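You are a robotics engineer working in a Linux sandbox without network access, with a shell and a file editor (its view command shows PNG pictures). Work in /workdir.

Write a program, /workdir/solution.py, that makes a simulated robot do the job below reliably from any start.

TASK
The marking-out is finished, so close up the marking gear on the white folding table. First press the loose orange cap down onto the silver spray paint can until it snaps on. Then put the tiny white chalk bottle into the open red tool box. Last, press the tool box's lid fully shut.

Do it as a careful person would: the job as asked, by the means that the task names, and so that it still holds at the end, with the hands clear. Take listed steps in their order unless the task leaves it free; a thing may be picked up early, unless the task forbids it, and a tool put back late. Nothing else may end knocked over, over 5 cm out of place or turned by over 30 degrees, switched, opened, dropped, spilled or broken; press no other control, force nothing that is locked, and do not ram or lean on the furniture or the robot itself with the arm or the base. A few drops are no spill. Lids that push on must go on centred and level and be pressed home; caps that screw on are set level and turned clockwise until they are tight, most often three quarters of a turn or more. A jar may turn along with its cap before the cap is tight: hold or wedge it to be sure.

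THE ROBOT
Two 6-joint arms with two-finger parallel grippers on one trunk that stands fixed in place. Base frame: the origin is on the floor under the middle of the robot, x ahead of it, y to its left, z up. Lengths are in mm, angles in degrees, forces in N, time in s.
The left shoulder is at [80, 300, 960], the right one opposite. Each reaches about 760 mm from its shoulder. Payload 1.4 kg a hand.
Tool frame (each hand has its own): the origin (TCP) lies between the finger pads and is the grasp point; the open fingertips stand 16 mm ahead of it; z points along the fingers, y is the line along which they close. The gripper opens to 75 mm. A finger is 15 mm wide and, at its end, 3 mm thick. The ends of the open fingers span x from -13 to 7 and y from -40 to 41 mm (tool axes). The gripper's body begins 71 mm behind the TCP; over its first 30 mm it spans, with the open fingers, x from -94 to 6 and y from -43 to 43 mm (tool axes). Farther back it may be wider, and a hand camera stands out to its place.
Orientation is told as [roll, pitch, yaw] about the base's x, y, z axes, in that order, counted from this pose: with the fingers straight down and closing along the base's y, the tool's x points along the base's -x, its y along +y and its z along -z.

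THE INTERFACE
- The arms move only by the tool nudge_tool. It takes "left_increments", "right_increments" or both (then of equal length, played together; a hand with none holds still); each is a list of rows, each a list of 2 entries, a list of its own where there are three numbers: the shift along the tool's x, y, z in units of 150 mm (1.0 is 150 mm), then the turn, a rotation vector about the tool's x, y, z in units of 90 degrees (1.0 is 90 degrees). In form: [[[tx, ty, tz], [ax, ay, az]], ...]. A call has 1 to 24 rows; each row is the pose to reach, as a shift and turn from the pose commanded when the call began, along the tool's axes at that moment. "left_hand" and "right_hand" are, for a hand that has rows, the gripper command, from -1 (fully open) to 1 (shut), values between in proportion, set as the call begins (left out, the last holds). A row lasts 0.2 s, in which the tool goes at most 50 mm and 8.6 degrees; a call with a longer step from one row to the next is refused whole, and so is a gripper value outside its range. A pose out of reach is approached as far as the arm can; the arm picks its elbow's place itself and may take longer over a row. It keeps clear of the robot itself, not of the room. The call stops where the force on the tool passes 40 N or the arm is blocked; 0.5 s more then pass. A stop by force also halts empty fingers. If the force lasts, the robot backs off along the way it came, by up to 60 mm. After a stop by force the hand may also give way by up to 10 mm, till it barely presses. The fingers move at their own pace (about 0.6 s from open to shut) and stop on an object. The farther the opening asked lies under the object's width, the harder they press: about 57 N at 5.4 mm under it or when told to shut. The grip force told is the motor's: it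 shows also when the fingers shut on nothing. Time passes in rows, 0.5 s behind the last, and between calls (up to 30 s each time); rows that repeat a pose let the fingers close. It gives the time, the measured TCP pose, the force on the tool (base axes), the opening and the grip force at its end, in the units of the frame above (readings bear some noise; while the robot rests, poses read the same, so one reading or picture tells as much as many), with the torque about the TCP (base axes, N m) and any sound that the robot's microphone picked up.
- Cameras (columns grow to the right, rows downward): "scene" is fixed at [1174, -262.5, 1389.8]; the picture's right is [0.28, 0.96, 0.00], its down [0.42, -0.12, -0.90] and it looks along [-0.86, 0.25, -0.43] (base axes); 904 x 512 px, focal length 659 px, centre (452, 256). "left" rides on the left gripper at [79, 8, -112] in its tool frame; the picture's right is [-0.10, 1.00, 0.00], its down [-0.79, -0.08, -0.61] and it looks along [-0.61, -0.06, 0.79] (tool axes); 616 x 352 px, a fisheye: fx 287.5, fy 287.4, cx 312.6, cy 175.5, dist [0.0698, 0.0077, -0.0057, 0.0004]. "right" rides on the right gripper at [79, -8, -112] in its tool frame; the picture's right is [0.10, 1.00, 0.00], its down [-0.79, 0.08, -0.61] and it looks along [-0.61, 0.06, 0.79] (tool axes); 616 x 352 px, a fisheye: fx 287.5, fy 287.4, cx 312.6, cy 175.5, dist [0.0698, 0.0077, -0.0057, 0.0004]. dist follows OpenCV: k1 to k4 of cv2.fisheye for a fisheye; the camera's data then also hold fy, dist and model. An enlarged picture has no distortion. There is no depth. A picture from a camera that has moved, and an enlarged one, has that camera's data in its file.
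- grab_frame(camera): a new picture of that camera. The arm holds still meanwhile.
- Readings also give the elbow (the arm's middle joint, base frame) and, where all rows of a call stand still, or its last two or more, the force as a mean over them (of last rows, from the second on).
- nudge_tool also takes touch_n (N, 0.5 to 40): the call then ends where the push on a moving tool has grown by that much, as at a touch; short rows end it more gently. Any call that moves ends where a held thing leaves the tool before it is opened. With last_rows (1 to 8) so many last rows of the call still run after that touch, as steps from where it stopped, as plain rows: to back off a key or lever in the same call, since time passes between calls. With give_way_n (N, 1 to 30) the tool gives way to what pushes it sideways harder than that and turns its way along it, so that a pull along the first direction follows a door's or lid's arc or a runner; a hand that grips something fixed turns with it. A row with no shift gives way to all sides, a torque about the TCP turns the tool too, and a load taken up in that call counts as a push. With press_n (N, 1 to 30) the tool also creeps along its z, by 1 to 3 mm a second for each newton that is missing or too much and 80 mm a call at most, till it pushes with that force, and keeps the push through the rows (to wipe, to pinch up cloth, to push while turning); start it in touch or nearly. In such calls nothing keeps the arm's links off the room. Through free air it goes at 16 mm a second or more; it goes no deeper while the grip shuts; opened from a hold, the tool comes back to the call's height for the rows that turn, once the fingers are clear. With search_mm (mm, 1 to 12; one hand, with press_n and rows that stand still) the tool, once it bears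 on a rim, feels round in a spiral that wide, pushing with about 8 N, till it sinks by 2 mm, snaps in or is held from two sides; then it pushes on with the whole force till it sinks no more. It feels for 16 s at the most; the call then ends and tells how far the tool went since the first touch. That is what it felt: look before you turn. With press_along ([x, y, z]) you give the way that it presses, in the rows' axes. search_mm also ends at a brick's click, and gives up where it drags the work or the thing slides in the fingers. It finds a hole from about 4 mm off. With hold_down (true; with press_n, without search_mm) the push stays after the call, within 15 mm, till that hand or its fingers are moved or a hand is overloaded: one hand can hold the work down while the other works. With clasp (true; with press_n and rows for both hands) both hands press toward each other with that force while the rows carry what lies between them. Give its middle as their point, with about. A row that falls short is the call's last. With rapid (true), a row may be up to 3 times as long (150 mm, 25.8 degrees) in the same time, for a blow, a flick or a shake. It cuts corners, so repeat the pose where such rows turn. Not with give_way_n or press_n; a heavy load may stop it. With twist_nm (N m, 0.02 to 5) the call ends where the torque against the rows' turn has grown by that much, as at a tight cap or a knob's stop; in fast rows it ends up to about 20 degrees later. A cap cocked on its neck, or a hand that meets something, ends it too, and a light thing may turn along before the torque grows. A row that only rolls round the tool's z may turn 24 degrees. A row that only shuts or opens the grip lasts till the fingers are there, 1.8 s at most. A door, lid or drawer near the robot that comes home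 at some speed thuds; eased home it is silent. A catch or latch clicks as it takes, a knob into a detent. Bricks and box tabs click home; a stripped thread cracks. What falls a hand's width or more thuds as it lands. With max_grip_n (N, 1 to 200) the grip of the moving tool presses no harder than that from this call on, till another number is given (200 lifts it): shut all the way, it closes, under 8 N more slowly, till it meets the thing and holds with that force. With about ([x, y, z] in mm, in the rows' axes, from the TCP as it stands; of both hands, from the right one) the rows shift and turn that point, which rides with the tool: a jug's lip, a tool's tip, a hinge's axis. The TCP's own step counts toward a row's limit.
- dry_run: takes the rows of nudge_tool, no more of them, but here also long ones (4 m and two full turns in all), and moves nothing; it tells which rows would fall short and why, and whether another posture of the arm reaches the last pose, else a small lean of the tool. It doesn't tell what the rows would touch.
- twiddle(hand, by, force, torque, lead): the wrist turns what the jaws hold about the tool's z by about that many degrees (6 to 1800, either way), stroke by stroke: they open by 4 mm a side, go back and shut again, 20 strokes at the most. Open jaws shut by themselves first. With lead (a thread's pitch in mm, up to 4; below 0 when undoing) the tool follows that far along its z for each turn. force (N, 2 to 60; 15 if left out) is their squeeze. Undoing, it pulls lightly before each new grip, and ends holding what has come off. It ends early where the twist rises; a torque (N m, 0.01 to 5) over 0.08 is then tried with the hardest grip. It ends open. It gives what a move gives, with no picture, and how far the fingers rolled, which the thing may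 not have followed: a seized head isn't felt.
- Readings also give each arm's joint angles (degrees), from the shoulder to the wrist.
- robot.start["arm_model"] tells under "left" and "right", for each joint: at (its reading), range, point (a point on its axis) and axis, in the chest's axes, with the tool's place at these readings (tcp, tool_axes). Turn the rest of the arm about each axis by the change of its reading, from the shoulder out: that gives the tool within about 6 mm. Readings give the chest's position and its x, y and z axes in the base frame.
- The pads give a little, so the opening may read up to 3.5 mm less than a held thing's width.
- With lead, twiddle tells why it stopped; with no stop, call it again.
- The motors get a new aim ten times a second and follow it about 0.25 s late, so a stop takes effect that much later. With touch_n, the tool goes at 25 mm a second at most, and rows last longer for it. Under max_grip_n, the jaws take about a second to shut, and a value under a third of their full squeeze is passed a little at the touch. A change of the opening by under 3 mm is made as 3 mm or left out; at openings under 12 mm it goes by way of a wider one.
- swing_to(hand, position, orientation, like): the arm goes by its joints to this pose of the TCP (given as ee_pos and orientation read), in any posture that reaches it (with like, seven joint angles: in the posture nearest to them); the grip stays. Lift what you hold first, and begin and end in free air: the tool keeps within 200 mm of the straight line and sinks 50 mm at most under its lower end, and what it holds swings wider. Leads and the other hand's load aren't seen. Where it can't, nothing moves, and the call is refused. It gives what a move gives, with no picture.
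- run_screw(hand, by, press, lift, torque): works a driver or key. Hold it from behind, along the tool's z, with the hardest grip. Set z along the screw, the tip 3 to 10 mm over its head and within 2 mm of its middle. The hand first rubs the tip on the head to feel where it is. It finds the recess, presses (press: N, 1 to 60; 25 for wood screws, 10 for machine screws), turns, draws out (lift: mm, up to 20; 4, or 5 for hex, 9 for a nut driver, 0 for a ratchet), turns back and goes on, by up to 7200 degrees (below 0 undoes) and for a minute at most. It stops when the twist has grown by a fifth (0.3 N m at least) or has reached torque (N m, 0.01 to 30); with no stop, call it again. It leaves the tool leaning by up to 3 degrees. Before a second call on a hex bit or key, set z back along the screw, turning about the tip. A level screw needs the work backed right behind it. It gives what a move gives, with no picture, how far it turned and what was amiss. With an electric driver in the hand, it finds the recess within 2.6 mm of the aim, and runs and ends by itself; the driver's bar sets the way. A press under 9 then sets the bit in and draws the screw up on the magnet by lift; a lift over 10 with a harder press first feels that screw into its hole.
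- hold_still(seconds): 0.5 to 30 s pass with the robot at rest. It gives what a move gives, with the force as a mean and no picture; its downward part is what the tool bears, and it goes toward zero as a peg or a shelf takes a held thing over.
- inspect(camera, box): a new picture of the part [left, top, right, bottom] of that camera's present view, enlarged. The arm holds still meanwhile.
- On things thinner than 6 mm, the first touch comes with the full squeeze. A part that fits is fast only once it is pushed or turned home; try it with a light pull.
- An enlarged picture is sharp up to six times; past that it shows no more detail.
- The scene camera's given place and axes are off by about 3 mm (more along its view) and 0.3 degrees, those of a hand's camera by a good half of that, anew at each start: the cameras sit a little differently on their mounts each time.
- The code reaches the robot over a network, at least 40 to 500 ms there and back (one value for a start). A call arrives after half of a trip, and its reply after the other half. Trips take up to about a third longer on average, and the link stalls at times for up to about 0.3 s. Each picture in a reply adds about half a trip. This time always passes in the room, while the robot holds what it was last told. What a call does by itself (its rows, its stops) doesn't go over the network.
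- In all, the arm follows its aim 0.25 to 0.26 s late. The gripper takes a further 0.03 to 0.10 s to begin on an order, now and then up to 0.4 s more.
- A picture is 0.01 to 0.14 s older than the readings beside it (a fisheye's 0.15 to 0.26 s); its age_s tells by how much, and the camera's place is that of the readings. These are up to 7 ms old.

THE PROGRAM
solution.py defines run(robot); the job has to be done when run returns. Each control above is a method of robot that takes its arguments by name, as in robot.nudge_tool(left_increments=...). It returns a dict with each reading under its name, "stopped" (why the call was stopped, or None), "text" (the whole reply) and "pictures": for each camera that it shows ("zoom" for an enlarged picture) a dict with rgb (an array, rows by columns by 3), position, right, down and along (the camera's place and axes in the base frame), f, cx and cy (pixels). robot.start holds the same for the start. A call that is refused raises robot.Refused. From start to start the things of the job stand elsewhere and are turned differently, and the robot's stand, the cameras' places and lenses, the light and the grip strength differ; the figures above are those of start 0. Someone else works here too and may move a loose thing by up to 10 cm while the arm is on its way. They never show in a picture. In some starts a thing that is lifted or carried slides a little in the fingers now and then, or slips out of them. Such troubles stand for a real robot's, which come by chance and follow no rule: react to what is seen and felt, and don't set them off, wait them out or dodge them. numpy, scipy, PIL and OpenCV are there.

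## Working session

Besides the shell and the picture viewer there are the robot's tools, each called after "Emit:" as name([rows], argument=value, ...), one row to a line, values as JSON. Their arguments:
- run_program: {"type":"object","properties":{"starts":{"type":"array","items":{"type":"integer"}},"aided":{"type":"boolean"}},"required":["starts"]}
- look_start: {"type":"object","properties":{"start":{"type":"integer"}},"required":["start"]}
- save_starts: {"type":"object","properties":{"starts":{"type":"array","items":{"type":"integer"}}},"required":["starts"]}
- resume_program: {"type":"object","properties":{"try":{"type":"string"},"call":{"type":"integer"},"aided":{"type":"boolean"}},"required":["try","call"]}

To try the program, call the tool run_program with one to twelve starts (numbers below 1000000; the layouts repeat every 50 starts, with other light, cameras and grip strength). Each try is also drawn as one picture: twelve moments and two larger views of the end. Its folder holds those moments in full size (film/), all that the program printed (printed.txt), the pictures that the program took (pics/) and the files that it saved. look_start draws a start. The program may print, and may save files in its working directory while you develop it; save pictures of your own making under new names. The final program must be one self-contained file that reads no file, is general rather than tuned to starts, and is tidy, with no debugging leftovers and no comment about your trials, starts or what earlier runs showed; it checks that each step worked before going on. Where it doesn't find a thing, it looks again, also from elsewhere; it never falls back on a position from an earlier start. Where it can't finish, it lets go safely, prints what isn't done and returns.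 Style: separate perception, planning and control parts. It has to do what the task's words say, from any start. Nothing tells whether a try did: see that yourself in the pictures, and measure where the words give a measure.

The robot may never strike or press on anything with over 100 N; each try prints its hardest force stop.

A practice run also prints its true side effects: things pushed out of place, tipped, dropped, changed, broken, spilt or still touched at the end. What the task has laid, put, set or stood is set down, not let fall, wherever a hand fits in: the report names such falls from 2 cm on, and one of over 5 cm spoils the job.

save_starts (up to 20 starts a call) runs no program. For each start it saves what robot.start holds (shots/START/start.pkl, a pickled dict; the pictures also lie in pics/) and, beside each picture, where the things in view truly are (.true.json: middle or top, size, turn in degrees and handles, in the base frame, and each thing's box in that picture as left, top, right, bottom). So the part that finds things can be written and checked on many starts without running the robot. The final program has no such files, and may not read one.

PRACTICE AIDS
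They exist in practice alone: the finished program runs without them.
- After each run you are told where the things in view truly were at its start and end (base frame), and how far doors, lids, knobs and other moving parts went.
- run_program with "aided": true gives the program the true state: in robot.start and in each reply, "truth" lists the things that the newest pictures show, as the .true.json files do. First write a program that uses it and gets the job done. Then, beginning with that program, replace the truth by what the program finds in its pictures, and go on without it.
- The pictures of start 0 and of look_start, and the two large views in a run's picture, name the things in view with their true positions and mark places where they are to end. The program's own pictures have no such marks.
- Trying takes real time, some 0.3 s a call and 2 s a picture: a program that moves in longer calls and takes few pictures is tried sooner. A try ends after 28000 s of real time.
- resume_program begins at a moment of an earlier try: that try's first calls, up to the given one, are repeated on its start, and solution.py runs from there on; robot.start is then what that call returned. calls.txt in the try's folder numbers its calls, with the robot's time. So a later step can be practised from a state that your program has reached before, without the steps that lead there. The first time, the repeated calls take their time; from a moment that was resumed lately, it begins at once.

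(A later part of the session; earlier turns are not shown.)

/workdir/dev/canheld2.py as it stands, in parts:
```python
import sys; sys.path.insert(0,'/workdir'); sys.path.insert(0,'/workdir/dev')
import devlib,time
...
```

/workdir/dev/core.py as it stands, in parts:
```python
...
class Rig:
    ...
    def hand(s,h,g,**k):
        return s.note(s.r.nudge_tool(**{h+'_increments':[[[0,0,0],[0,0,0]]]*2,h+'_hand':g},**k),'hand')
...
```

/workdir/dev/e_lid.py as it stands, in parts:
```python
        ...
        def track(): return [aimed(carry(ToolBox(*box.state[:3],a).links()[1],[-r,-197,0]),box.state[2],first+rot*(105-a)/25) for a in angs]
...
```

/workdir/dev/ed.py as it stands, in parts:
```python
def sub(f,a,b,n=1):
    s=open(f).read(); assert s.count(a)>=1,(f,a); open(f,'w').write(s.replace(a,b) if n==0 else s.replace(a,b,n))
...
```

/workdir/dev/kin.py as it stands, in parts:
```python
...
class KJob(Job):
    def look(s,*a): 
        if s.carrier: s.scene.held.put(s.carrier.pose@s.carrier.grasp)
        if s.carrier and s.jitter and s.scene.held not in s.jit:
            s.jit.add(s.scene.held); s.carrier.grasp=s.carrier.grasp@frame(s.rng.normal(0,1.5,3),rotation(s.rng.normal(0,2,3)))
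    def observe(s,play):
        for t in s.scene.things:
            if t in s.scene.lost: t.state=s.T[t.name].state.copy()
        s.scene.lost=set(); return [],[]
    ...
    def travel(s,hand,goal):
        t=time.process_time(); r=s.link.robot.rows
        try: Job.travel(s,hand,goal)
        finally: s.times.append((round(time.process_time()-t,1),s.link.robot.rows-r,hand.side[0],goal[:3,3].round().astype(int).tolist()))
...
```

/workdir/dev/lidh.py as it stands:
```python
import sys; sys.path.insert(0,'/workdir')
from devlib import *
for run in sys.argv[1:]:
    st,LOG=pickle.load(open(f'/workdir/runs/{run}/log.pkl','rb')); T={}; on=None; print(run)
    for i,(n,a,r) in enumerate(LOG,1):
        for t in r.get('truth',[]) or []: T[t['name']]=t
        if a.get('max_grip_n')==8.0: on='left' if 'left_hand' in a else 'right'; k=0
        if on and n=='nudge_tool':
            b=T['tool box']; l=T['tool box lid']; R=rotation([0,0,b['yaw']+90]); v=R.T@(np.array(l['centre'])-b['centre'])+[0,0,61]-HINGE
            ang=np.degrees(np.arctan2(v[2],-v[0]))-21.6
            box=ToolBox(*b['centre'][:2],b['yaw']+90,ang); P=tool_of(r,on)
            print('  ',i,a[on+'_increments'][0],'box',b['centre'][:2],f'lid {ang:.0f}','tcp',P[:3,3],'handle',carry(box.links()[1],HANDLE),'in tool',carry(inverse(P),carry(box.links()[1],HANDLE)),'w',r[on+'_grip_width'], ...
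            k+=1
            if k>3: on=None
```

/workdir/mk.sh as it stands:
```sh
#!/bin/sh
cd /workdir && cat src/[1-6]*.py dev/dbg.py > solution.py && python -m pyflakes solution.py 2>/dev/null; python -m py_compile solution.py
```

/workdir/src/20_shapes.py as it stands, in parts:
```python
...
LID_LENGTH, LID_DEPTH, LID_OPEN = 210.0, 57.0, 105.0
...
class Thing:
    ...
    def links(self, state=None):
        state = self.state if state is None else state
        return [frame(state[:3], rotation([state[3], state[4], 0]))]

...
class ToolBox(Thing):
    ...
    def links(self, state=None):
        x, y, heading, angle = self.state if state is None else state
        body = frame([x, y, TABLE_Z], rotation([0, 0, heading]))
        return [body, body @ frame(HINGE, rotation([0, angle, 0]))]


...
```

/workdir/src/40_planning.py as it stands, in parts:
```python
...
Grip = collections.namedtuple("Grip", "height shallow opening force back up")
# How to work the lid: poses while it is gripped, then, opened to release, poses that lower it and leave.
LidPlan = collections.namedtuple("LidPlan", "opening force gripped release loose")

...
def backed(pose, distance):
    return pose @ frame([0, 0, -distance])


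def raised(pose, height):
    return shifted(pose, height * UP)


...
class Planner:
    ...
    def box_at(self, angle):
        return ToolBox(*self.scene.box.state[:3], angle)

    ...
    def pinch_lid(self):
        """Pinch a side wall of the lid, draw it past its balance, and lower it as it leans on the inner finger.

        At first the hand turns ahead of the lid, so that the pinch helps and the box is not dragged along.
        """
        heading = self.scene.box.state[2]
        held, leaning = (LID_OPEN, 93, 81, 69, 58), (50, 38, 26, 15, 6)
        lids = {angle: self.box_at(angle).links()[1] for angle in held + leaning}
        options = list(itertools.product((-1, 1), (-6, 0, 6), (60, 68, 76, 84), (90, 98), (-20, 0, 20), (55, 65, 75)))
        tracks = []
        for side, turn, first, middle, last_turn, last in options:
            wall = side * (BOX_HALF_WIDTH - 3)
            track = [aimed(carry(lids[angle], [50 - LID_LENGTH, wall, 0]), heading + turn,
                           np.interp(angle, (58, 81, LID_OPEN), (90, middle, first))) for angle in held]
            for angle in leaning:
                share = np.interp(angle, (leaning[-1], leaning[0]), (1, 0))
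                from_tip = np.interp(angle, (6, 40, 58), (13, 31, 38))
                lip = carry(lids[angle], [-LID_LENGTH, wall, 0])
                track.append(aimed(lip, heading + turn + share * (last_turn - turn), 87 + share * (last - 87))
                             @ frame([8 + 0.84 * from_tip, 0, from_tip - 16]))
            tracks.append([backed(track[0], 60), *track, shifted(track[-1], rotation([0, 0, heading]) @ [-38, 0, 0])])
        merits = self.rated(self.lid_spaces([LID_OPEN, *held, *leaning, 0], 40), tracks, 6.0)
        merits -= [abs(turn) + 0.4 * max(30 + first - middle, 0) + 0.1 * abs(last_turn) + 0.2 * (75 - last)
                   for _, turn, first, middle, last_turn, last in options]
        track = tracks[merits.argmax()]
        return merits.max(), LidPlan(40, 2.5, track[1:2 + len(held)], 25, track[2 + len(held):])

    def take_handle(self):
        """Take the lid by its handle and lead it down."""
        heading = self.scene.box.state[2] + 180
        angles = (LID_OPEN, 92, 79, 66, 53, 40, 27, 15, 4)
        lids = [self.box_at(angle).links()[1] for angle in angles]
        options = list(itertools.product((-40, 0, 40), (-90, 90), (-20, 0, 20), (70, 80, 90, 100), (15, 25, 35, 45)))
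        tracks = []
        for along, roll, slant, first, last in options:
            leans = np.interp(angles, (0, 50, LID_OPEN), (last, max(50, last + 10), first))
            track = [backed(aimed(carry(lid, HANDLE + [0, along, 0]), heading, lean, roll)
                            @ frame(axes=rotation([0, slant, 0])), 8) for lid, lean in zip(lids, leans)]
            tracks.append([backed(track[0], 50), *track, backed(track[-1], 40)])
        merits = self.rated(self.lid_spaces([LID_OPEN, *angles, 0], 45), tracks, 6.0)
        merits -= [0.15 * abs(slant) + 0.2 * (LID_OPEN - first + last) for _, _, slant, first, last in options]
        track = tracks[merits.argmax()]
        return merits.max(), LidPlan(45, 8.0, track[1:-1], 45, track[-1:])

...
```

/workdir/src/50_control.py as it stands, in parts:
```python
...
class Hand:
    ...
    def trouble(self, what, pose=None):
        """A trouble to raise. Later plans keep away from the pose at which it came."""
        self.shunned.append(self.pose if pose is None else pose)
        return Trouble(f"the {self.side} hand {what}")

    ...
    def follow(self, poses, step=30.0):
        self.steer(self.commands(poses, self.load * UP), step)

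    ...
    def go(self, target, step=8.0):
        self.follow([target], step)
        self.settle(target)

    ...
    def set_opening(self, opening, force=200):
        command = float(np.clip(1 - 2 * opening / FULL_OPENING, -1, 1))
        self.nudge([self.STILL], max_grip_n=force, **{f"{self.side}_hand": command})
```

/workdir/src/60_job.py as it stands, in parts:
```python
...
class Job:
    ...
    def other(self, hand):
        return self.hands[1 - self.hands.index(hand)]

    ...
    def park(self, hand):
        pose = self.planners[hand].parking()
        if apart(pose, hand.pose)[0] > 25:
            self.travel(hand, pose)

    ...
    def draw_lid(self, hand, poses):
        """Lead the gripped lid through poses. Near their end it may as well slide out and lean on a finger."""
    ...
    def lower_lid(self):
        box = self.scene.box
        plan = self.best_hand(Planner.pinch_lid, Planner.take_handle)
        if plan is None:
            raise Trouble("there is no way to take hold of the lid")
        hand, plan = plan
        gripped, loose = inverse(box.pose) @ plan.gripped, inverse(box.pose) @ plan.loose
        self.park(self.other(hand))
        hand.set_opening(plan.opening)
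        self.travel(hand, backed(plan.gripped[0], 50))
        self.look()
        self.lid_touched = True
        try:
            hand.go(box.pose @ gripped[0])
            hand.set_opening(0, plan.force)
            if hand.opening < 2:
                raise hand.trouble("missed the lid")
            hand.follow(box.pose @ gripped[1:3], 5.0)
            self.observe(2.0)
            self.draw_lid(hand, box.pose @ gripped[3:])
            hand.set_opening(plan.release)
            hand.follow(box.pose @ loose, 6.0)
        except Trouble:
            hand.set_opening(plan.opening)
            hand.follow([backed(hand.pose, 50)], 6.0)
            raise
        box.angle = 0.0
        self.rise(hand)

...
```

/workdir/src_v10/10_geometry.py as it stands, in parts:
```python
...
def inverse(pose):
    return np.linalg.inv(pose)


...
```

```bash
cd /workdir; sed -n 255,559p src/30_*.py
```

```text
        view.doubt_left = np.linalg.inv(normal)[columns[view], columns[view]]


def colouring(view, thing, shifts=np.zeros((1, 3))):
    """The share of a thing's patches that have their colour, for each shift of the thing."""
    links = thing.links()
    seen = [sample(view.shade(test), view.pixels(carry(links[link], points) + shifts[:, None]), cv2.BORDER_CONSTANT)
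            for link, points, test in thing.patches]
    return np.hstack(seen).mean(axis=1) if seen else np.zeros(len(shifts))


def evidence(view, thing, others=()):
    """How strongly a view shows the thing where it is thought to be, and how much of it should be in sight.

    The first is about 0 where nothing like the thing is, and grows in proportion to the second.
    """
    contour = Contour(view, thing, others)
    if len(contour) < 6:
        return 0.0, 0.0
    in_sight = len(contour) / contour.whole
    edges = contour.likeness(view, contour.pixels[None], 0.8)[0] * in_sight
    return float(edges + COLOUR_WEIGHT * min(colouring(view, thing)[0], in_sight)), in_sight


def agreement(view, things, others=()):
    """The evidence for all the things per share of them in sight; 0 where next to nothing of them is."""
    found, in_sight = np.sum([(0, 0), *(evidence(view, thing, [*things, *others]) for thing in things)], axis=0)
    return found / max(in_sight, 0.3)


def hollowness(view, cap, end, others):
    """Positive if the end of the cap at that height lies in its own shade, as the open one does; 0 if out of sight."""
    face = carry(cap.pose, np.vstack([circle(radius, end, radius) for radius in (8, 16, 24)]))
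    wall = carry(cap.pose, circle(CAP_RADIUS, abs(end - 12), 24))
    facing = unit(view.eye - face.mean(axis=0)) @ unit(face.mean(axis=0) - cap.middle)
    wall = wall[(unit(wall - wall.mean(axis=0)) * unit(view.eye - wall)).sum(axis=1) > 0.25]
    screens = [screen for other in others if other is not cap for screen in other.obstacles()]
    face, wall = (view.pixels(points[~view.hidden(points, screens)]) for points in (face, wall))
    face, wall = face[view.holds(face)], wall[view.holds(wall)]
    if facing < 0.2 or len(face) < 25 or len(wall) < 3:
        return 0.0
    face, wall = (sample(view.image, pixels[None])[0].sum(axis=1) for pixels in (face, wall))
    least_if_flat = 0.57 + 0.2 * abs(cap.axis[2])
    return facing * np.clip(least_if_flat - np.percentile(face, 25) / np.percentile(wall, 80), -0.2, 0.2)


def support(views, things, others=()):
    """How well views bear out the things, less what they had to be bent for it."""
    return sum(sum(evidence(view, thing, [*things, *others])[0] for thing in things) - 0.004 * view.surprise
               for view in views)


def register(view, things, others=(), tries=4):
    """Align a view with things in known places. If they fit badly, try all errors that the wrist may have."""
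    def refined(state, doubt, reaches):
        view.state, view.doubt = state, doubt
        adjust([view], things, {view: doubt}, others, reaches)
        return support([view], things, others), view.state, doubt

    fits = [refined(view.state.copy(), view.doubt, WIDE)]
    if view.own_screens and agreement(view, things, others) < 0.45:
        view.state = view.expected
        changes = lattice(*[(-9, 9, 15)] * 3) @ np.eye(len(view.state))[3:6]
        shifts, turns = np.split(changes @ view.modes.T, 2, axis=1)
        merits = np.zeros(len(changes))
        for thing in things:
            contour = Contour(view, thing, [*things, *others], spacing=8.0)
            if len(contour) >= 6:
                points = (contour.points - view.pivot - shifts[:, None]) @ rotation(turns) + view.pivot
                merits += contour.likeness(view, view.pixels(points), 3.0) * len(contour) / contour.whole
        peaks = np.flatnonzero(merits == ndimage.maximum_filter(merits.reshape(15, 15, 15), 3).ravel())
        for peak in peaks[np.argsort(-merits[peaks])][:tries]:
            merit, *fit = refined(view.expected + changes[peak], view.calibration.first_doubt, WIDE[3:])
            fits.append((merit - 0.15, *fit))
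    _, view.state, view.doubt = max(fits, key=lambda fit: fit[0])


def square_grid(low, high, step):
    counts = np.ceil((np.asarray(high) - low) / step).astype(int)
    spans = [a + (np.arange(n) + 0.5) * (b - a) / n for a, b, n in zip(low, high, counts)]
    return np.array(list(itertools.product(*spans))), (np.asarray(high) - low) / counts


def sweep(view, thing, low, high, blur):
    """Slide a thing over a part of the table. Returns rows of (merit, state), the best of each cell."""
    thing, rows = copy.deepcopy(thing), []
    distance = max(view.eye[2] - TABLE_Z, np.linalg.norm(np.clip(view.eye[:2], low, high) - view.eye[:2]))
    centres, cell = square_grid(low, high, 0.22 * distance)
    for thing.state[:2] in centres:
        pixel = np.linalg.norm(thing.foot - view.eye) / view.focal[0]
        contour = Contour(view, thing, spacing=max(3.0, thing.height / pixel / 25), clip=False)
        if len(contour) < 6 or not view.holds(contour.pixels).any():
            continue
        shifts = np.pad(square_grid(-cell / 2, cell / 2, 1.5 * blur * pixel)[0], ((0, 0), (0, 1)))
        merit = contour.likeness(view, view.pixels(contour.points + shifts[:, None]), blur)
        merit += COLOUR_WEIGHT * colouring(view, thing, shifts)
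        rows.append(np.r_[merit.max(), thing.state[:2] + shifts[merit.argmax(), :2], thing.state[2:]])
    return rows


def find(guesses, sources, views, zone, known, blur=1.5, tries=5, reaches=NARROW):
    """Search a zone of the table in the source views for a thing in any of the guessed attitudes.

    Returns the candidate that all views bear out best, and leaves them aligned with it and the known things.
    """
    candidates = []
    for view in sources:
        rows = [row for guess in guesses for row in sweep(view, guess, *zone, blur)]
        candidates += [row[1:] for row in sorted(rows, key=lambda row: -row[0])[:tries]]
    before = [view.state for view in views]
    most, best, after = -np.inf, None, before
    for candidate in candidates:
        thing = copy.copy(guesses[0])
        thing.state = candidate
        for view, state in zip(views, before):
            view.state = state.copy()
        doubts = {thing: variances(thing.freedom), **{view: view.doubt for view in views}}
        adjust(views, [thing, *known], doubts, reaches=reaches)
        merit = support(views, [thing, *known])
        if merit > most and (isinstance(thing, ToolBox) or thing.perched or thing.room(thing.pose, known) > -6):
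            most, best, after = merit, thing, [view.state for view in views]
    for view, state in zip(views, after):
        view.state = state
    return best


class Scene:
    """What is known of the things, kept up to date from views. Lost ones are not where they were last seen."""

    def __init__(self):
        self.box, self.cap, self.can, self.bottle = self.things = ToolBox(0, 0, 0), Cap(0, 0), Can(0, 0), Bottle(0, 0)
        self.lost, self.fallen = set(self.things), set()
        self.held = self.held_from = None
        self.homes = {}

    def join_cap_and_can(self):
        self.can = CappedCan(*self.can.foot[:2])
        self.things = self.box, self.can, self.bottle

    def forget(self, *things):
        self.things = tuple(thing for thing in self.things if thing not in things)
        self.lost.difference_update(things)

    def take(self, thing):
        self.held, self.held_from = thing, thing.pose
        self.homes.setdefault(thing.name, thing.foot)
        self.fallen.discard(thing)

    def lose(self, thing):
        self.lost.add(thing)
        self.fallen.add(thing)

    def home(self, thing):
        """Where a thing stood before the robot first took it."""
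        return self.homes.get(thing.name, thing.foot)

    def standing(self):
        return [thing for thing in self.things if thing not in self.lost and thing is not self.held]

    def carried(self):
        return [] if self.held is None else [self.held]

    def zone(self):
        """The part of the table where the small things may be; wider if one may have rolled away."""
        x, y = self.box.state[:2]
        side = BOX_HALF_WIDTH + 200 * bool(self.fallen)
        return np.array([165.0, y - side - 60]), np.array([x + BOX_HALF_DEPTH, y + side + 220])

    def sightings(self, thing, views):
        """For each view the evidence for a thing, and the share of it that should be in sight."""
        return np.array([evidence(view, thing, self.standing() + self.carried()) for view in views])

    def accept(self, thing, found, views):
        """Take over what a search has found, if the views together bear it out."""
        DBG("found", thing, found, views, self)
        shown, in_sight = self.sightings(found, views).sum(axis=0) if found else (0, 0)
        if shown > CLEAR_FIND * max(in_sight, 1.2):
            thing.state, thing.clearness = found.state, shown / in_sight
            self.lost.discard(thing)
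            self.align(views, 5.0)

    def search(self, thing, views, guesses, zone):
        """Search a zone for a lost thing in any of the guessed attitudes."""
        self.accept(thing, find(guesses, views, views, zone, self.standing()), views)

    def seek_box(self, views):
        """Search the first view, which is the fixed camera's, for the box in any heading."""
        guesses = [ToolBox(0, 0, heading, self.box.angle) for heading in range(0, 360, 12)]
        self.accept(self.box, find(guesses, views[:1], views, BOX_ZONE, self.standing(), 3.0, 14, WIDE), views)

    def seek(self, thing, views):
        """Search the table for a lost thing. One that has fallen may lie on its side, the cap also on the can."""
        if thing is self.box:
            self.seek_box(views)
            return
        if thing is self.cap and thing in self.fallen:
            tilts = np.vstack([[0, 0, 0], circle(25, 0, 6)])
            guesses = [Cap(0, 0).put(frame((TABLE_Z + CAN_SHOULDER + 8) * UP, rotation(tilt))) for tilt in tilts]
            self.search(thing, views, guesses, (self.can.foot[:2] - 25, self.can.foot[:2] + 25))
        if thing in self.lost:
            guesses = [type(thing)(0, 0), *(thing.lying() if thing in self.fallen else [])]
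            self.search(thing, views, guesses, self.zone())

    def orient_cap(self, views):
        """Tell the cap's open end from its closed one, which its outline does not."""
        cap, things = self.cap, self.standing()
        votes = [hollowness(view, cap, CAP_HEIGHT, things) - hollowness(view, cap, 0, things) for view in views]
        DBG("hollow", np.round(votes, 2).tolist())
        if cap in things and sum(votes) > 0:
            cap.put(cap.pose @ frame(CAP_HEIGHT * UP, rotation([180, 0, 0])))

    def doubts(self, views, play):
        """Freedom for the views, and of about play mm for the standing things."""
        return {**{thing: variances(thing.freedom * play / 15) for thing in self.standing()},
                **{view: view.doubt for view in views}}

    def align(self, views, play):
        """Fit the views to the standing things, and then both together."""
        for view in views if self.standing() else ():
            register(view, self.standing(), self.carried())
        if self.standing():
            adjust(views, self.standing(), self.doubts(views, play), self.carried())

    def update(self, views, play):
        """Align new views, and check that they show each thing in its place. Returns those that are not there."""
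        places = {thing: thing.foot for thing in self.standing()}
        self.align(views, play)
        for thing in places:
            self.check(thing, views)
        return [thing for thing, place in places.items()
                if thing in self.lost or np.linalg.norm(thing.foot - place) > 12]

    def check(self, thing, views):
        """Seek a thing anew if a near view plainly lacks it, or if the near views show it less clearly than before."""
        DBG("check", thing, thing, views, self)
        shown, in_sight = self.sightings(thing, views).T
        near = np.array([view.focal[0] * (thing.height + 2 * thing.radius) > 62 * np.linalg.norm(thing.foot - view.eye)
                         for view in views])
        lacking = np.any(near & (in_sight > 0.5) & (shown < 0.5 * LEAST_CLEARNESS * in_sight))
        clearness = shown @ near / (in_sight @ near) if in_sight @ near > 0.8 else thing.clearness
        faded, thing.clearness = clearness < 0.8 * thing.clearness, max(clearness, 0.9 * thing.clearness)
        if lacking or faded:
            self.seek_nearby(thing, views, not lacking or np.any(shown > LEAST_CLEARNESS * np.maximum(in_sight, 0.4)))

    def seek_nearby(self, thing, views, seen):
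        """Seek a thing anew round its place. If it may still be there, another place must be clearly better."""
        merit, place = support(views, self.standing(), self.carried()), thing.foot[:2]
        states = {body: body.state.copy() for body in [*views, *self.standing()]}
        self.lost.add(thing)
        for view in views:
            view.state = view.expected.copy()
        self.align(views, 0.0)
        if thing is self.box:
            self.seek_box(views)
        else:
            self.search(thing, views, [thing], (place - 120, place + 120))
        if seen and (thing in self.lost or support(views, self.standing(), self.carried()) < merit + 0.15):
            self.lost.discard(thing)
            for body, state in states.items():
                body.state = state
        if thing in self.lost and thing is not self.box:
            self.lose(thing)

    def measure_lid(self, views):
        """Find the lid's angle anew."""
        def shown(angle):
            self.box.angle = angle
            return sum(evidence(view, self.box)[0] for view in views)

        self.box.angle = max(np.linspace(0, LID_OPEN, 36), key=shown)
        adjust(views, self.standing(), {**self.doubts(views, 0), self.box: variances([6, 6, 2, 6])}, reaches=WIDE[2:])
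        DBG("lid", self.box.state)

    def measure_held(self, own, views):
        """Fit the held thing, which may have slid in the fingers, in its hand's view, and then in all views.

        The can is too tall for that view alone, and heavy enough to sink far. Returns whether it shows clearly.
        """
        tall, fits = self.held is self.can, []
        sources, screens = (views, self.standing()) if tall else ([own], [])
        for sink, reaches in itertools.product((0, 20, 40, 60) if tall else [0], (NARROW, WIDE[2:], (36, 28) + WIDE)):
            thing = copy.copy(self.held).put(self.held.pose @ frame(-sink * UP))
            adjust(sources, [thing], {thing: HELD_DOUBT}, screens, reaches)
            fits.append((*np.sum([evidence(view, thing, screens) for view in sources], axis=0), thing))
        found, in_sight, best = max(fits, key=lambda fit: fit[0])
        DBG("held", self.held, best, [own], self)
        if in_sight < 0.45 or found < LEAST_CLEARNESS * in_sight:
            return False
        self.held.state = best.state
        doubts = {self.held: HELD_DOUBT, **self.doubts(views, 3.0)}
        adjust(views, [*self.standing(), self.held], doubts, reaches=WIDE[2:])
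        DBG("joint", self.held, self.held, views, self)
        return True


def working_window(view, scene):
    """The part of a picture, as left, top, right and bottom, that shows the box and the table before it."""
    low, high = scene.zone()
    corners = lattice((low[0], high[0], 2), (low[1], high[1] - 100, 2), (TABLE_Z, TABLE_Z + CAN_HEIGHT, 2))
    links = scene.box.links()
    corners = np.vstack([corners, *(carry(links[link], solid.corners) for link, solid in scene.box.hulls)])
    pixels = view.pixels(corners)
    return np.clip([pixels.min(axis=0) - 12, pixels.max(axis=0) + 12], 0, view.size).astype(int).ravel().tolist()
```

```bash
cd /workdir; cp -r src src_v11; cat dev/ed.py; cat > /tmp/e.py <<'EOF'
import sys; sys.path.insert(0,'/workdir/dev')
from ed import *
sub(L,'''# How to work the lid: poses while it is gripped, then, opened to release, poses that lower it and leave.
LidPlan = collections.namedtuple("LidPlan", "opening force gripped release loose")''',
'''# How to work the lid: the pose to grip it in, the legs to lead it along, with a look at the box between them,
# and then, with the fingers opened to release, the poses that lower it and leave.
LidPlan = collections.namedtuple("LidPlan", "opening force start legs release loose")''')
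sub(L,'''        track = tracks[merits.argmax()]
        return merits.max(), LidPlan(40, 2.5, track[1:2 + len(held)], 25, track[2 + len(held):])''',
'''        _, start, *track = tracks[merits.argmax()]
        return merits.max(), LidPlan(40, 2.5, start, [track[:2], track[2:len(held)]], 25, track[len(held):])''')
sub(L,'''        """Take the lid by its handle and lead it down."""''',
'''        """Take the lid by its handle and lead it down. Up to the top of its arc the hand pulls a little upward."""''')
sub(L,'''        lids = [self.box_at(angle).links()[1] for angle in angles]
        options = list(itertools.product((-40''','''        pulls = np.interp(angles, (40, 66, 92, LID_OPEN), (0, 5, 5, 0))
        lids = [raised(self.box_at(angle).links()[1], pull) for angle, pull in zip(angles, pulls)]
        options = list(itertools.product((-40''')
sub(L,'''        track = tracks[merits.argmax()]
        return merits.max(), LidPlan(45, 8.0, track[1:-1], 45, track[-1:])''',
'''        _, start, *track, end = tracks[merits.argmax()]
        return merits.max(), LidPlan(45, 8.0, start, [track], 45, [end])''')
sub(J,'''        hand, plan = plan
        gripped, loose = inverse(box.pose) @ plan.gripped, inverse(box.pose) @ plan.loose
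        self.park(self.other(hand))
        hand.set_opening(plan.opening)
        self.travel(hand, backed(plan.gripped[0], 50))
        self.look()
        self.lid_touched = True
        try:
            hand.go(box.pose @ gripped[0])
            hand.set_opening(0, plan.force)
            if hand.opening < 2:
                raise hand.trouble("missed the lid")
            hand.follow(box.pose @ gripped[1:3], 5.0)
            self.observe(2.0)
            self.draw_lid(hand, box.pose @ gripped[3:])
            hand.set_opening(plan.release)
            hand.follow(box.pose @ loose, 6.0)
''','''        hand, plan = plan
        into_box = inverse(box.pose)
        self.park(self.other(hand))
        hand.set_opening(plan.opening)
        self.travel(hand, backed(plan.start, 50))
        self.look()
        self.lid_touched = True
        try:
            hand.go(box.pose @ into_box @ plan.start)
            hand.set_opening(0, plan.force)
            if hand.opening < 2:
                raise hand.trouble("missed the lid")
            for leg in plan.legs[:-1]:
                hand.follow(box.pose @ into_box @ leg, 5.0)
                self.observe(2.0)
            self.draw_lid(hand, box.pose @ into_box @ plan.legs[-1])
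            hand.set_opening(plan.release)
            hand.follow(box.pose @ into_box @ plan.loose, 6.0)
''')
EOF
python /tmp/e.py && ./mk.sh; diff -r src_v11 src; grep -n "gripped\|plan\b" dev/dbg.py dev/kin.py dev/inject.py | head -20
```

```text
def sub(f,a,b,n=1):
    s=open(f).read(); assert s.count(a)>=1,(f,a); open(f,'w').write(s.replace(a,b) if n==0 else s.replace(a,b,n))
G='/workdir/src/10_geometry.py';S='/workdir/src/20_shapes.py';P='/workdir/src/30_perception.py';J='/workdir/src/60_job.py';C='/workdir/src/50_control.py';L='/workdir/src/40_planning.py'
diff -r src_v11/40_planning.py src/40_planning.py
24,25c24,26
< # How to work the lid: poses while it is gripped, then, opened to release, poses that lower it and leave.
< LidPlan = collections.namedtuple("LidPlan", "opening force gripped release loose")
---
> # How to work the lid: the pose to grip it in, the legs to lead it along, with a look at the box between them,
> # and then, with the fingers opened to release, the poses that lower it and leave.
> LidPlan = collections.namedtuple("LidPlan", "opening force start legs release loose")
533,534c534,535
<         track = tracks[merits.argmax()]
<         return merits.max(), LidPlan(40, 2.5, track[1:2 + len(held)], 25, track[2 + len(held):])
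---
>         _, start, *track = tracks[merits.argmax()]
>         return merits.max(), LidPlan(40, 2.5, start, [track[:2], track[2:len(held)]], 25, track[len(held):])
537c538
<         """Take the lid by its handle and lead it down."""
---
>         """Take the lid by its handle and lead it down. Up to the top of its arc the hand pulls a little upward."""
540c541,542
<         lids = [self.box_at(angle).links()[1] for angle in angles]
---
>         pulls = np.interp(angles, (40, 66, 92, LID_OPEN), (0, 5, 5, 0))
>         lids = [raised(self.box_at(angle).links()[1], pull) for angle, pull in zip(angles, pulls)]
550,551c552,553
<         track = tracks[merits.argmax()]
<         return merits.max(), LidPlan(45, 8.0, track[1:-1], 45, track[-1:])
---
>         _, start, *track, end = tracks[merits.argmax()]
>         return merits.max(), LidPlan(45, 8.0, start, [track], 45, [end])
diff -r src_v11/60_job.py src/60_job.py
366c366
<         gripped, loose = inverse(box.pose) @ plan.gripped, inverse(box.pose) @ plan.loose
---
>         into_box = inverse(box.pose)
369c369
<         self.travel(hand, backed(plan.gripped[0], 50))
---
>         self.travel(hand, backed(plan.start, 50))
373c373
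<             hand.go(box.pose @ gripped[0])
---
>             hand.go(box.pose @ into_box @ plan.start)
377,379c377,380
<             hand.follow(box.pose @ gripped[1:3], 5.0)
<             self.observe(2.0)
<             self.draw_lid(hand, box.pose @ gripped[3:])
---
>             for leg in plan.legs[:-1]:
>                 hand.follow(box.pose @ into_box @ leg, 5.0)
>                 self.observe(2.0)
>             self.draw_lid(hand, box.pose @ into_box @ plan.legs[-1])
381c382
<             hand.follow(box.pose @ loose, 6.0)
---
>             hand.follow(box.pose @ into_box @ plan.loose, 6.0)
dev/dbg.py:27:    elif tag=='plan':
dev/dbg.py:30:            if isinstance(x,LidPlan): return f(x.gripped[0])+f(x.gripped[-1])+f(x.loose[-1])
dev/kin.py:51:    devlib.DBG=lambda tag,*a: plans.append(f"{a[0][0]}{max(a[1]):.0f}"+(f"/h{a[2][0].height}" if isinstance(a[2][0],Grip) else '')) if tag=='plan' else plans.append(f"P{a[0]:.0f}"+('' if a[1] is None else f"(z{a[1][2,3]-740:.0f},t{np.degrees(np.arccos(min(a[1][2,2],1))):.0f})")) if tag=='place' else None
```

```bash
cd /workdir; sed -i 's/f(x.gripped\[0\])+f(x.gripped\[-1\])/f(x.start)+f(x.legs[-1][-1])/' dev/dbg.py; ./mk.sh; cd dev; (for s in 0 2 9 14; do OMP_NUM_THREADS=1 timeout 500 python kin.py $s > /tmp/kin_$s.txt 2>&1 & done; wait); tail -n 3 /tmp/kin_{0,2,9,14}.txt | cut -c1-400
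```

```text
==> /tmp/kin_0.txt <==
0 39s rows 307 l20/h38 r19/h38 P34(z166,t0) l24/h42 r30/h42 P30(z5,t0) l-231 r34 l34 r37 []

==> /tmp/kin_2.txt <==
2 106s rows 697 l14/h145 r16/h145 P-229(z0,t0) P-0(z2,t4) l17/h145 r16/h145 P19(z0,t0) l16/h38 r25/h38 P26(z166,t0) l10/h42 r-200/h42 l15/h67 r8/h67 l14/h67 r2/h67 P18(z19,t28) l-784 r-805 l20 r25 l32 r33 l29/h145 r33/h145 P33(z0,t0) [(4.0, 42, 'l', [328, -117, 832]), (9.9, 52, 'l', [562, 17, 845])] cap_can: the can could not be brought to its place as it was held

==> /tmp/kin_9.txt <==
9 78s rows 434 l29/h145 r27/h145 P29(z0,t0) l30/h38 r28/h38 P28(z166,t0) l-200/h42 r-200/h42 l-200/h67 r11/h67 l-200/h67 r15/h67 P14(z15,t2) l-887 r-873 l11 r13 l26 r30 [(4.9, 44, 'r', [609, -161, 852]), (6.1, 43, 'r', [405, -64, 957])]

==> /tmp/kin_14.txt <==
14 49s rows 312 l19/h38 r28/h38 P28(z166,t0) l20/h42 r29/h42 P28(z5,t0) l-228 r33 l32 r37 []
```

Emit:
run_program(starts=[402,409,452,459], aided=true)

```text
start 402: the program ran to its end; ended at 514 s after 278 calls; force stops 0; side effects: none; picture: runs/052_start402/film.png
truly, at the start (base frame, mm): marking paint can middle [345.0, 56.0, 842.0], turned -84.0 degrees; chalk bottle middle [392.0, -140.0, 777.0], turned -44.0 degrees; tool box middle [568.0, -98.0, 801.0], turned 91.0 degrees; tool box lid middle [393.0, -101.0, 957.0], turned to 105.0 degrees (shut 0.0, open 105.0); delivery note middle [420.0, 290.0, 740.0], its own corners [[346.0, 131.0, 740.0], [552.0, 175.0, 740.0], [494.0, 449.0, 740.0], [288.0, 405.0, 740.0]], 100% lying open; travel mug lid middle [600.0, 415.0, 938.0], turned 0.0 degrees; travel mug middle [600.0, 415.0, 833.0], turned 0.0 degrees; marking paint cap middle [260.0, 50.0, 768.0], turned 0.0 degrees; site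 radio volume dial middle [814.0, -267.0, 838.0], turned to 0.0 degrees (shut 0.0, open 120.0); white screw carton middle [472.0, -565.0, 875.0], turned -4.0 degrees; site radio middle [850.0, -197.0, 782.0], turned 0.0 degrees; folding plan table middle [578.0, 617.0, 370.0], turned 0.0 degrees; site radio tuning dial middle [886.0, -267.0, 838.0], turned to 0.0 degrees (shut 0.0, open 180.0); mobile phone middle [830.0, -20.0, 744.0], turned 75.0 degrees; orange carton back flap middle [744.0, -540.0, 918.0], turned to 118.0 degrees (shut 0.0, open 200.0); anchor box middle [810.0, 170.0, 777.0], turned -12.0 degrees
truly, at the end (base frame, mm): marking paint can middle [334.0, 69.0, 842.0], turned -76.0 degrees; tool box middle [572.0, -98.0, 801.0], turned 92.0 degrees; tool box lid middle [573.0, -98.0, 907.0], turned to -0.0 degrees (shut 0.0, open 105.0); marking paint cap middle [334.0, 69.0, 933.0], turned -81.0 degrees; delivery note middle [420.0, 290.0, 740.0], its own corners [[346.0, 131.0, 740.0], [552.0, 175.0, 740.0], [494.0, 449.0, 740.0], [288.0, 405.0, 740.0]], 100% lying open; travel mug lid middle [600.0, 415.0, 938.0], turned 0.0 degrees; white screw carton middle [472.0, -565.0, 875.0], turned -4.0 degrees; travel mug middle [600.0, 415.0, 833.0], turned 0.0 degrees
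truly, parts that move: tool box lid turns from 0 (shut) to 105 (open) degrees: 105 at the start, -0 to 105 on the way, -0 at the end; site radio volume dial turns from 0 (shut) to 120 (open) degrees: 0 at the start, 0 to 0 on the way, 0 at the end; site radio tuning dial turns from 0 (shut) to 180 (open) degrees: 0 at the start, 0 to 0 on the way, 0 at the end; orange carton back flap turns from 0 (shut) to 200 (open) degrees: 118 at the start, 118 to 118 on the way, 118 at the end
stow_bottle: the left hand is held up by something

start 409: the program ran to its end; ended at 387 s after 215 calls; force stops 0; side effects: none; picture: runs/052_start409/film.png
truly, at the start (base frame, mm): marking paint can middle [443.0, 15.0, 842.0], turned -1.0 degrees; chalk bottle middle [397.0, -60.0, 777.0], turned -163.0 degrees; tool box middle [666.0, -36.0, 801.0], turned 83.0 degrees; tool box lid middle [492.0, -16.0, 957.0], turned to 105.0 degrees (shut 0.0, open 105.0); delivery note middle [520.0, 340.0, 740.0], its own corners [[446.0, 181.0, 740.0], [652.0, 225.0, 740.0], [594.0, 499.0, 740.0], [388.0, 455.0, 740.0]], 100% lying open; marking paint cap middle [360.0, 100.0, 768.0], turned 0.0 degrees; white screw carton middle [572.0, -515.0, 875.0], turned -4.0 degrees; travel mug lid middle [700.0, 465.0, 938.0], turned 0.0 degrees; travel mug middle [700.0, 465.0, 833.0], turned 0.0 degrees
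truly, at the end (base frame, mm): marking paint can middle [404.0, 32.0, 842.0], turned -1.0 degrees; tool box middle [670.0, -35.0, 801.0], turned 83.0 degrees; tool box lid middle [671.0, -35.0, 907.0], turned to -0.0 degrees (shut 0.0, open 105.0); marking paint cap middle [404.0, 32.0, 933.0], turned 45.0 degrees; delivery note middle [520.0, 340.0, 740.0], its own corners [[446.0, 181.0, 740.0], [652.0, 225.0, 740.0], [594.0, 499.0, 740.0], [388.0, 455.0, 740.0]], 100% lying open; white screw carton middle [572.0, -515.0, 875.0], turned -4.0 degrees
truly, parts that move: tool box lid turns from 0 (shut) to 105 (open) degrees: 105 at the start, -0 to 105 on the way, -0 at the end; site radio volume dial turns from 0 (shut) to 120 (open) degrees: 0 at the start, 0 to 0 on the way, 0 at the end; site radio tuning dial turns from 0 (shut) to 180 (open) degrees: 0 at the start, 0 to 0 on the way, 0 at the end; orange carton back flap turns from 0 (shut) to 200 (open) degrees: 118 at the start, 118 to 118 on the way, 118 at the end
shut_lid: the right hand was stopped: stopped in row 13 (right hand): the held thing left the tool; the commanded pose is now the measured one

start 452: the program ran to its end; ended at 482 s after 270 calls; force stops 0; side effects: chalk bottle was let fall 2 cm into its place; picture: runs/052_start452/film.png
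truly, at the start (base frame, mm): marking paint can middle [345.0, 56.0, 842.0], turned -84.0 degrees; chalk bottle middle [392.0, -140.0, 777.0], turned -44.0 degrees; tool box middle [568.0, -98.0, 801.0], turned 91.0 degrees; tool box lid middle [393.0, -101.0, 957.0], turned to 105.0 degrees (shut 0.0, open 105.0); delivery note middle [420.0, 290.0, 740.0], its own corners [[346.0, 131.0, 740.0], [552.0, 175.0, 740.0], [494.0, 449.0, 740.0], [288.0, 405.0, 740.0]], 100% lying open; travel mug lid middle [600.0, 415.0, 938.0], turned 0.0 degrees; travel mug middle [600.0, 415.0, 833.0], turned 0.0 degrees; marking paint cap middle [260.0, 50.0, 768.0], turned 0.0 degrees; screw box middle [530.0, -510.0, 775.0], turned -4.0 degrees; screw box middle [412.0, -510.0, 775.0], turned -4.0 degrees; site radio volume dial middle [814.0, -267.0, 838.0], turned to 0.0 degrees (shut 0.0, open 120.0); white screw carton middle [472.0, -565.0, 875.0], turned -4.0 degrees; site radio middle [850.0, -197.0, 782.0], turned 0.0 degrees; folding plan table middle [578.0, 617.0, 370.0], turned 0.0 degrees; mobile phone middle [830.0, -20.0, 744.0], turned 75.0 degrees; site radio tuning dial middle [886.0, -267.0, 838.0], turned to 0.0 degrees (shut 0.0, open 180.0)
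truly, at the end (base frame, mm): marking paint can middle [335.0, 73.0, 842.0], turned -79.0 degrees; tool box middle [568.0, -98.0, 801.0], turned 91.0 degrees; tool box lid middle [569.0, -98.0, 907.0], turned to -0.0 degrees (shut 0.0, open 105.0); marking paint cap middle [335.0, 73.0, 933.0], turned -84.0 degrees; delivery note middle [418.0, 284.0, 740.0], its own corners [[345.0, 125.0, 740.0], [550.0, 169.0, 740.0], [491.0, 443.0, 740.0], [285.0, 399.0, 740.0]], 100% lying open; travel mug lid middle [600.0, 415.0, 938.0], turned 0.0 degrees; screw box middle [412.0, -510.0, 775.0], turned -4.0 degrees; white screw carton middle [472.0, -565.0, 875.0], turned -4.0 degrees; travel mug middle [600.0, 415.0, 833.0], turned 0.0 degrees; screw box middle [530.0, -510.0, 775.0], turned -4.0 degrees
truly, parts that move: tool box lid turns from 0 (shut) to 105 (open) degrees: 105 at the start, -0 to 105 on the way, -0 at the end; site radio volume dial turns from 0 (shut) to 120 (open) degrees: 0 at the start, 0 to 0 on the way, 0 at the end; site radio tuning dial turns from 0 (shut) to 180 (open) degrees: 0 at the start, 0 to 0 on the way, 0 at the end; orange carton back flap turns from 0 (shut) to 200 (open) degrees: 118 at the start, 118 to 118 on the way, 118 at the end

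start 459: the program ran to its end; ended at 450 s after 216 calls; force stops 0; side effects: none; picture: runs/052_start459/film.png
truly, at the start (base frame, mm): marking paint can middle [443.0, 15.0, 842.0], turned -1.0 degrees; chalk bottle middle [397.0, -60.0, 777.0], turned -163.0 degrees; tool box middle [666.0, -36.0, 801.0], turned 83.0 degrees; tool box lid middle [492.0, -16.0, 957.0], turned to 105.0 degrees (shut 0.0, open 105.0); delivery note middle [520.0, 340.0, 740.0], its own corners [[446.0, 181.0, 740.0], [652.0, 225.0, 740.0], [594.0, 499.0, 740.0], [388.0, 455.0, 740.0]], 100% lying open; marking paint cap middle [360.0, 100.0, 768.0], turned 0.0 degrees; white screw carton middle [572.0, -515.0, 875.0], turned -4.0 degrees; travel mug lid middle [700.0, 465.0, 938.0], turned 0.0 degrees; travel mug middle [700.0, 465.0, 833.0], turned 0.0 degrees
truly, at the end (base frame, mm): marking paint can middle [407.0, 35.0, 842.0], turned -1.0 degrees; tool box middle [669.0, -36.0, 801.0], turned 83.0 degrees; tool box lid middle [670.0, -36.0, 907.0], turned to -0.0 degrees (shut 0.0, open 105.0); marking paint cap middle [407.0, 35.0, 933.0], turned 47.0 degrees; delivery note middle [520.0, 340.0, 740.0], its own corners [[446.0, 181.0, 740.0], [652.0, 225.0, 740.0], [594.0, 499.0, 740.0], [388.0, 455.0, 740.0]], 100% lying open; white screw carton middle [572.0, -515.0, 875.0], turned -4.0 degrees
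truly, parts that move: tool box lid turns from 0 (shut) to 105 (open) degrees: 105 at the start, -0 to 105 on the way, -0 at the end; site radio volume dial turns from 0 (shut) to 120 (open) degrees: 0 at the start, 0 to 0 on the way, 0 at the end; site radio tuning dial turns from 0 (shut) to 180 (open) degrees: 0 at the start, 0 to 0 on the way, 0 at the end; orange carton back flap turns from 0 (shut) to 200 (open) degrees: 118 at the start, 118 to 118 on the way, 118 at the end
shut_lid: the right hand was stopped: stopped in row 14 (right hand): the held thing left the tool; the commanded pose is now the measured one
```

```bash
cd /workdir; python dev/lidh.py 052_start402 052_start409 052_start452 052_start459 2>&1 | cut -c1-260; for r in 409 459; do grep -n -i "thud\|click\|heard" runs/052_start$r/calls.txt | head; done; tail -5 runs/052_start409/calls.txt | cut -c1-200
```

```text
052_start402
   201 1 box [569.0, -98.0] lid 103 tcp [ 366.5 -144.8  952.6] handle [ 369.7 -101.5  951. ] in tool [-43.    2.8   5.4] w 21.1 F [-2.4, 1.4, 0.1] False
   202 24 box [574.0, -98.0] lid 42 tcp [ 498.7 -143.5  989.8] handle [ 500.1 -100.6  987.5] in tool [-42.8   1.9   3.4] w 22.2 F [-4.1, -3.8, -4.1] False
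   203 12 box [572.0, -98.0] lid 3 tcp [ 562.5 -140.5  948. ] handle [568.2 -98.1 940.4] in tool [-42.2  -0.2  10.1] w 22.2 F [-6.8, -4.7, -6.8] False
   204 1 box [572.0, -98.0] lid 0 tcp [ 561.6 -140.4  953.5] handle [571.6 -98.  935.5] in tool [-42.    0.6  21.3] w 45.1 F [-1.2, -2.6, -1.5] False
052_start409
   174 1 box [668.0, -35.0] lid 105 tcp [468.  -61.2 934.2] handle [468.  -10.4 948.6] in tool [49.8 14.9  9.2] w 21.8 F [-2.8, -0.9, 3.1] False
   175 24 box [670.0, -35.0] lid 44 tcp [587.5 -75.9 981.2] handle [591.3 -26.7 988.7] in tool [48.5  5.4 10.3] w 22.2 F [-4.3, -0.9, -1.4] False
   176 14 box [670.0, -35.0] lid 0 tcp [652.6 -81.8 948.6] handle [669.6 -35.  935.5] in tool [39.8  3.2 32.5] w 0.0 F [0.3, 0.2, 0.2] True
   180 1 box [670.0, -35.0] lid 0 tcp [652.6 -81.8 948.6] handle [669.6 -35.  935.5] in tool [39.8  3.2 32.5] w 45.4 F [-1.9, -0.3, 0.6] False
052_start452
   195 1 box [569.0, -98.0] lid 104 tcp [ 365.5 -145.1  950.8] handle [ 368.7 -101.5  949.9] in tool [-43.4   2.    5.1] w 20.8 F [-1.9, 1.0, 0.3] False
   196 24 box [573.0, -98.0] lid 43 tcp [ 494.7 -143.9  989.3] handle [ 495.3 -100.7  988.4] in tool [-43.1   1.5   2. ] w 22.0 F [-2.9, -3.0, -1.9] False
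   197 13 box [569.0, -98.0] lid 1 tcp [ 562.7 -141.   943.2] handle [568.1 -98.  936.4] in tool [-42.8  -0.4   9.7] w 21.8 F [-1.6, -0.8, -3.3] False
   198 1 box [568.0, -98.0] lid 0 tcp [ 561.6 -141.   948.6] handle [567.6 -98.  935.5] in tool [-42.6   1.8  15.5] w 44.9 F [-3.9, -3.4, -1.5] False
052_start459
   176 1 box [669.0, -35.0] lid 105 tcp [469.9 -57.4 934. ] handle [468.4 -10.4 948. ] in tool [46.6 14.2  6.3] w 22.0 F [-5.6, -1.0, 0.2] False
   177 24 box [674.0, -34.0] lid 47 tcp [587.  -71.5 981.8] handle [589.1 -25.1 989.9] in tool [46.2  4.9  7.9] w 22.0 F [-5.6, -0.5, -1.2] False
   178 14 box [669.0, -36.0] lid 0 tcp [658.9 -82.  949.9] handle [668.6 -36.  935.5] in tool [39.7 -3.5 28.8] w 11.2 F [-0.2, 1.7, 1.9] True
   182 1 box [669.0, -36.0] lid 0 tcp [658.7 -81.7 950.1] handle [668.6 -36.  935.5] in tool [39.4 -3.4 29. ] w 44.8 F [-0.2, -0.1, 0.1] False
211 378.5 s grab_frame
212 378.7 s grab_frame
213 382.8 s nudge_tool
214 386.4 s nudge_tool
215 387.3 s nudge_tool
```

```bash
cd /workdir; cat dev/s.sh; cat dev/rd.py; grep -n "held up" runs/052_start402/printed.txt; ls runs/052_start402
```

```text
#!/bin/sh
# s.sh RUN a b regex
awk -v a=$2 -v b=$3 '{n=substr($1,2)+0; if(n>=a&&n<=b) print}' /workdir/runs/$1/debug.txt | grep -E "${4:-.}" | sed 's/  */ /g; s/\[ /[/g' | cut -c1-${5:-190}
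import pickle,sys,numpy as np
np.set_printoptions(precision=1,suppress=True,linewidth=200)
run,h,a,b=sys.argv[1],sys.argv[2],int(sys.argv[3]),int(sys.argv[4])
st,LOG=pickle.load(open(f'/workdir/runs/{run}/log.pkl','rb'))
T={}
for i,(n,arg,r) in enumerate(LOG,1):
    for t in r.get('truth',[]) or []: T[t['name']]=t
    if a<=i<=b and (n=='nudge_tool' and f'{h}_increments' in arg):
        print(i,r['clock'],arg[f'{h}_increments'][0],r[h+'_ee_pos'],'w',r[h+'_grip_width'],r[h+'_finger_force'],'F',r[h+'_ft_force'],r['stopped'] and r['stopped'][:60],r.get('heard'))
    elif a<=i<=b and n=='inspect': print(i,'   truth',{k[-6:]:t['centre'] for k,t in T.items() if k in('marking paint can','marking paint cap','chalk bottle')})
1:stow_bottle: the left hand is held up by something
cal.pkl
calls.txt
debug.txt
film
film.png
log.pkl
pics
printed.txt
snaps.pkl
solution.py
```

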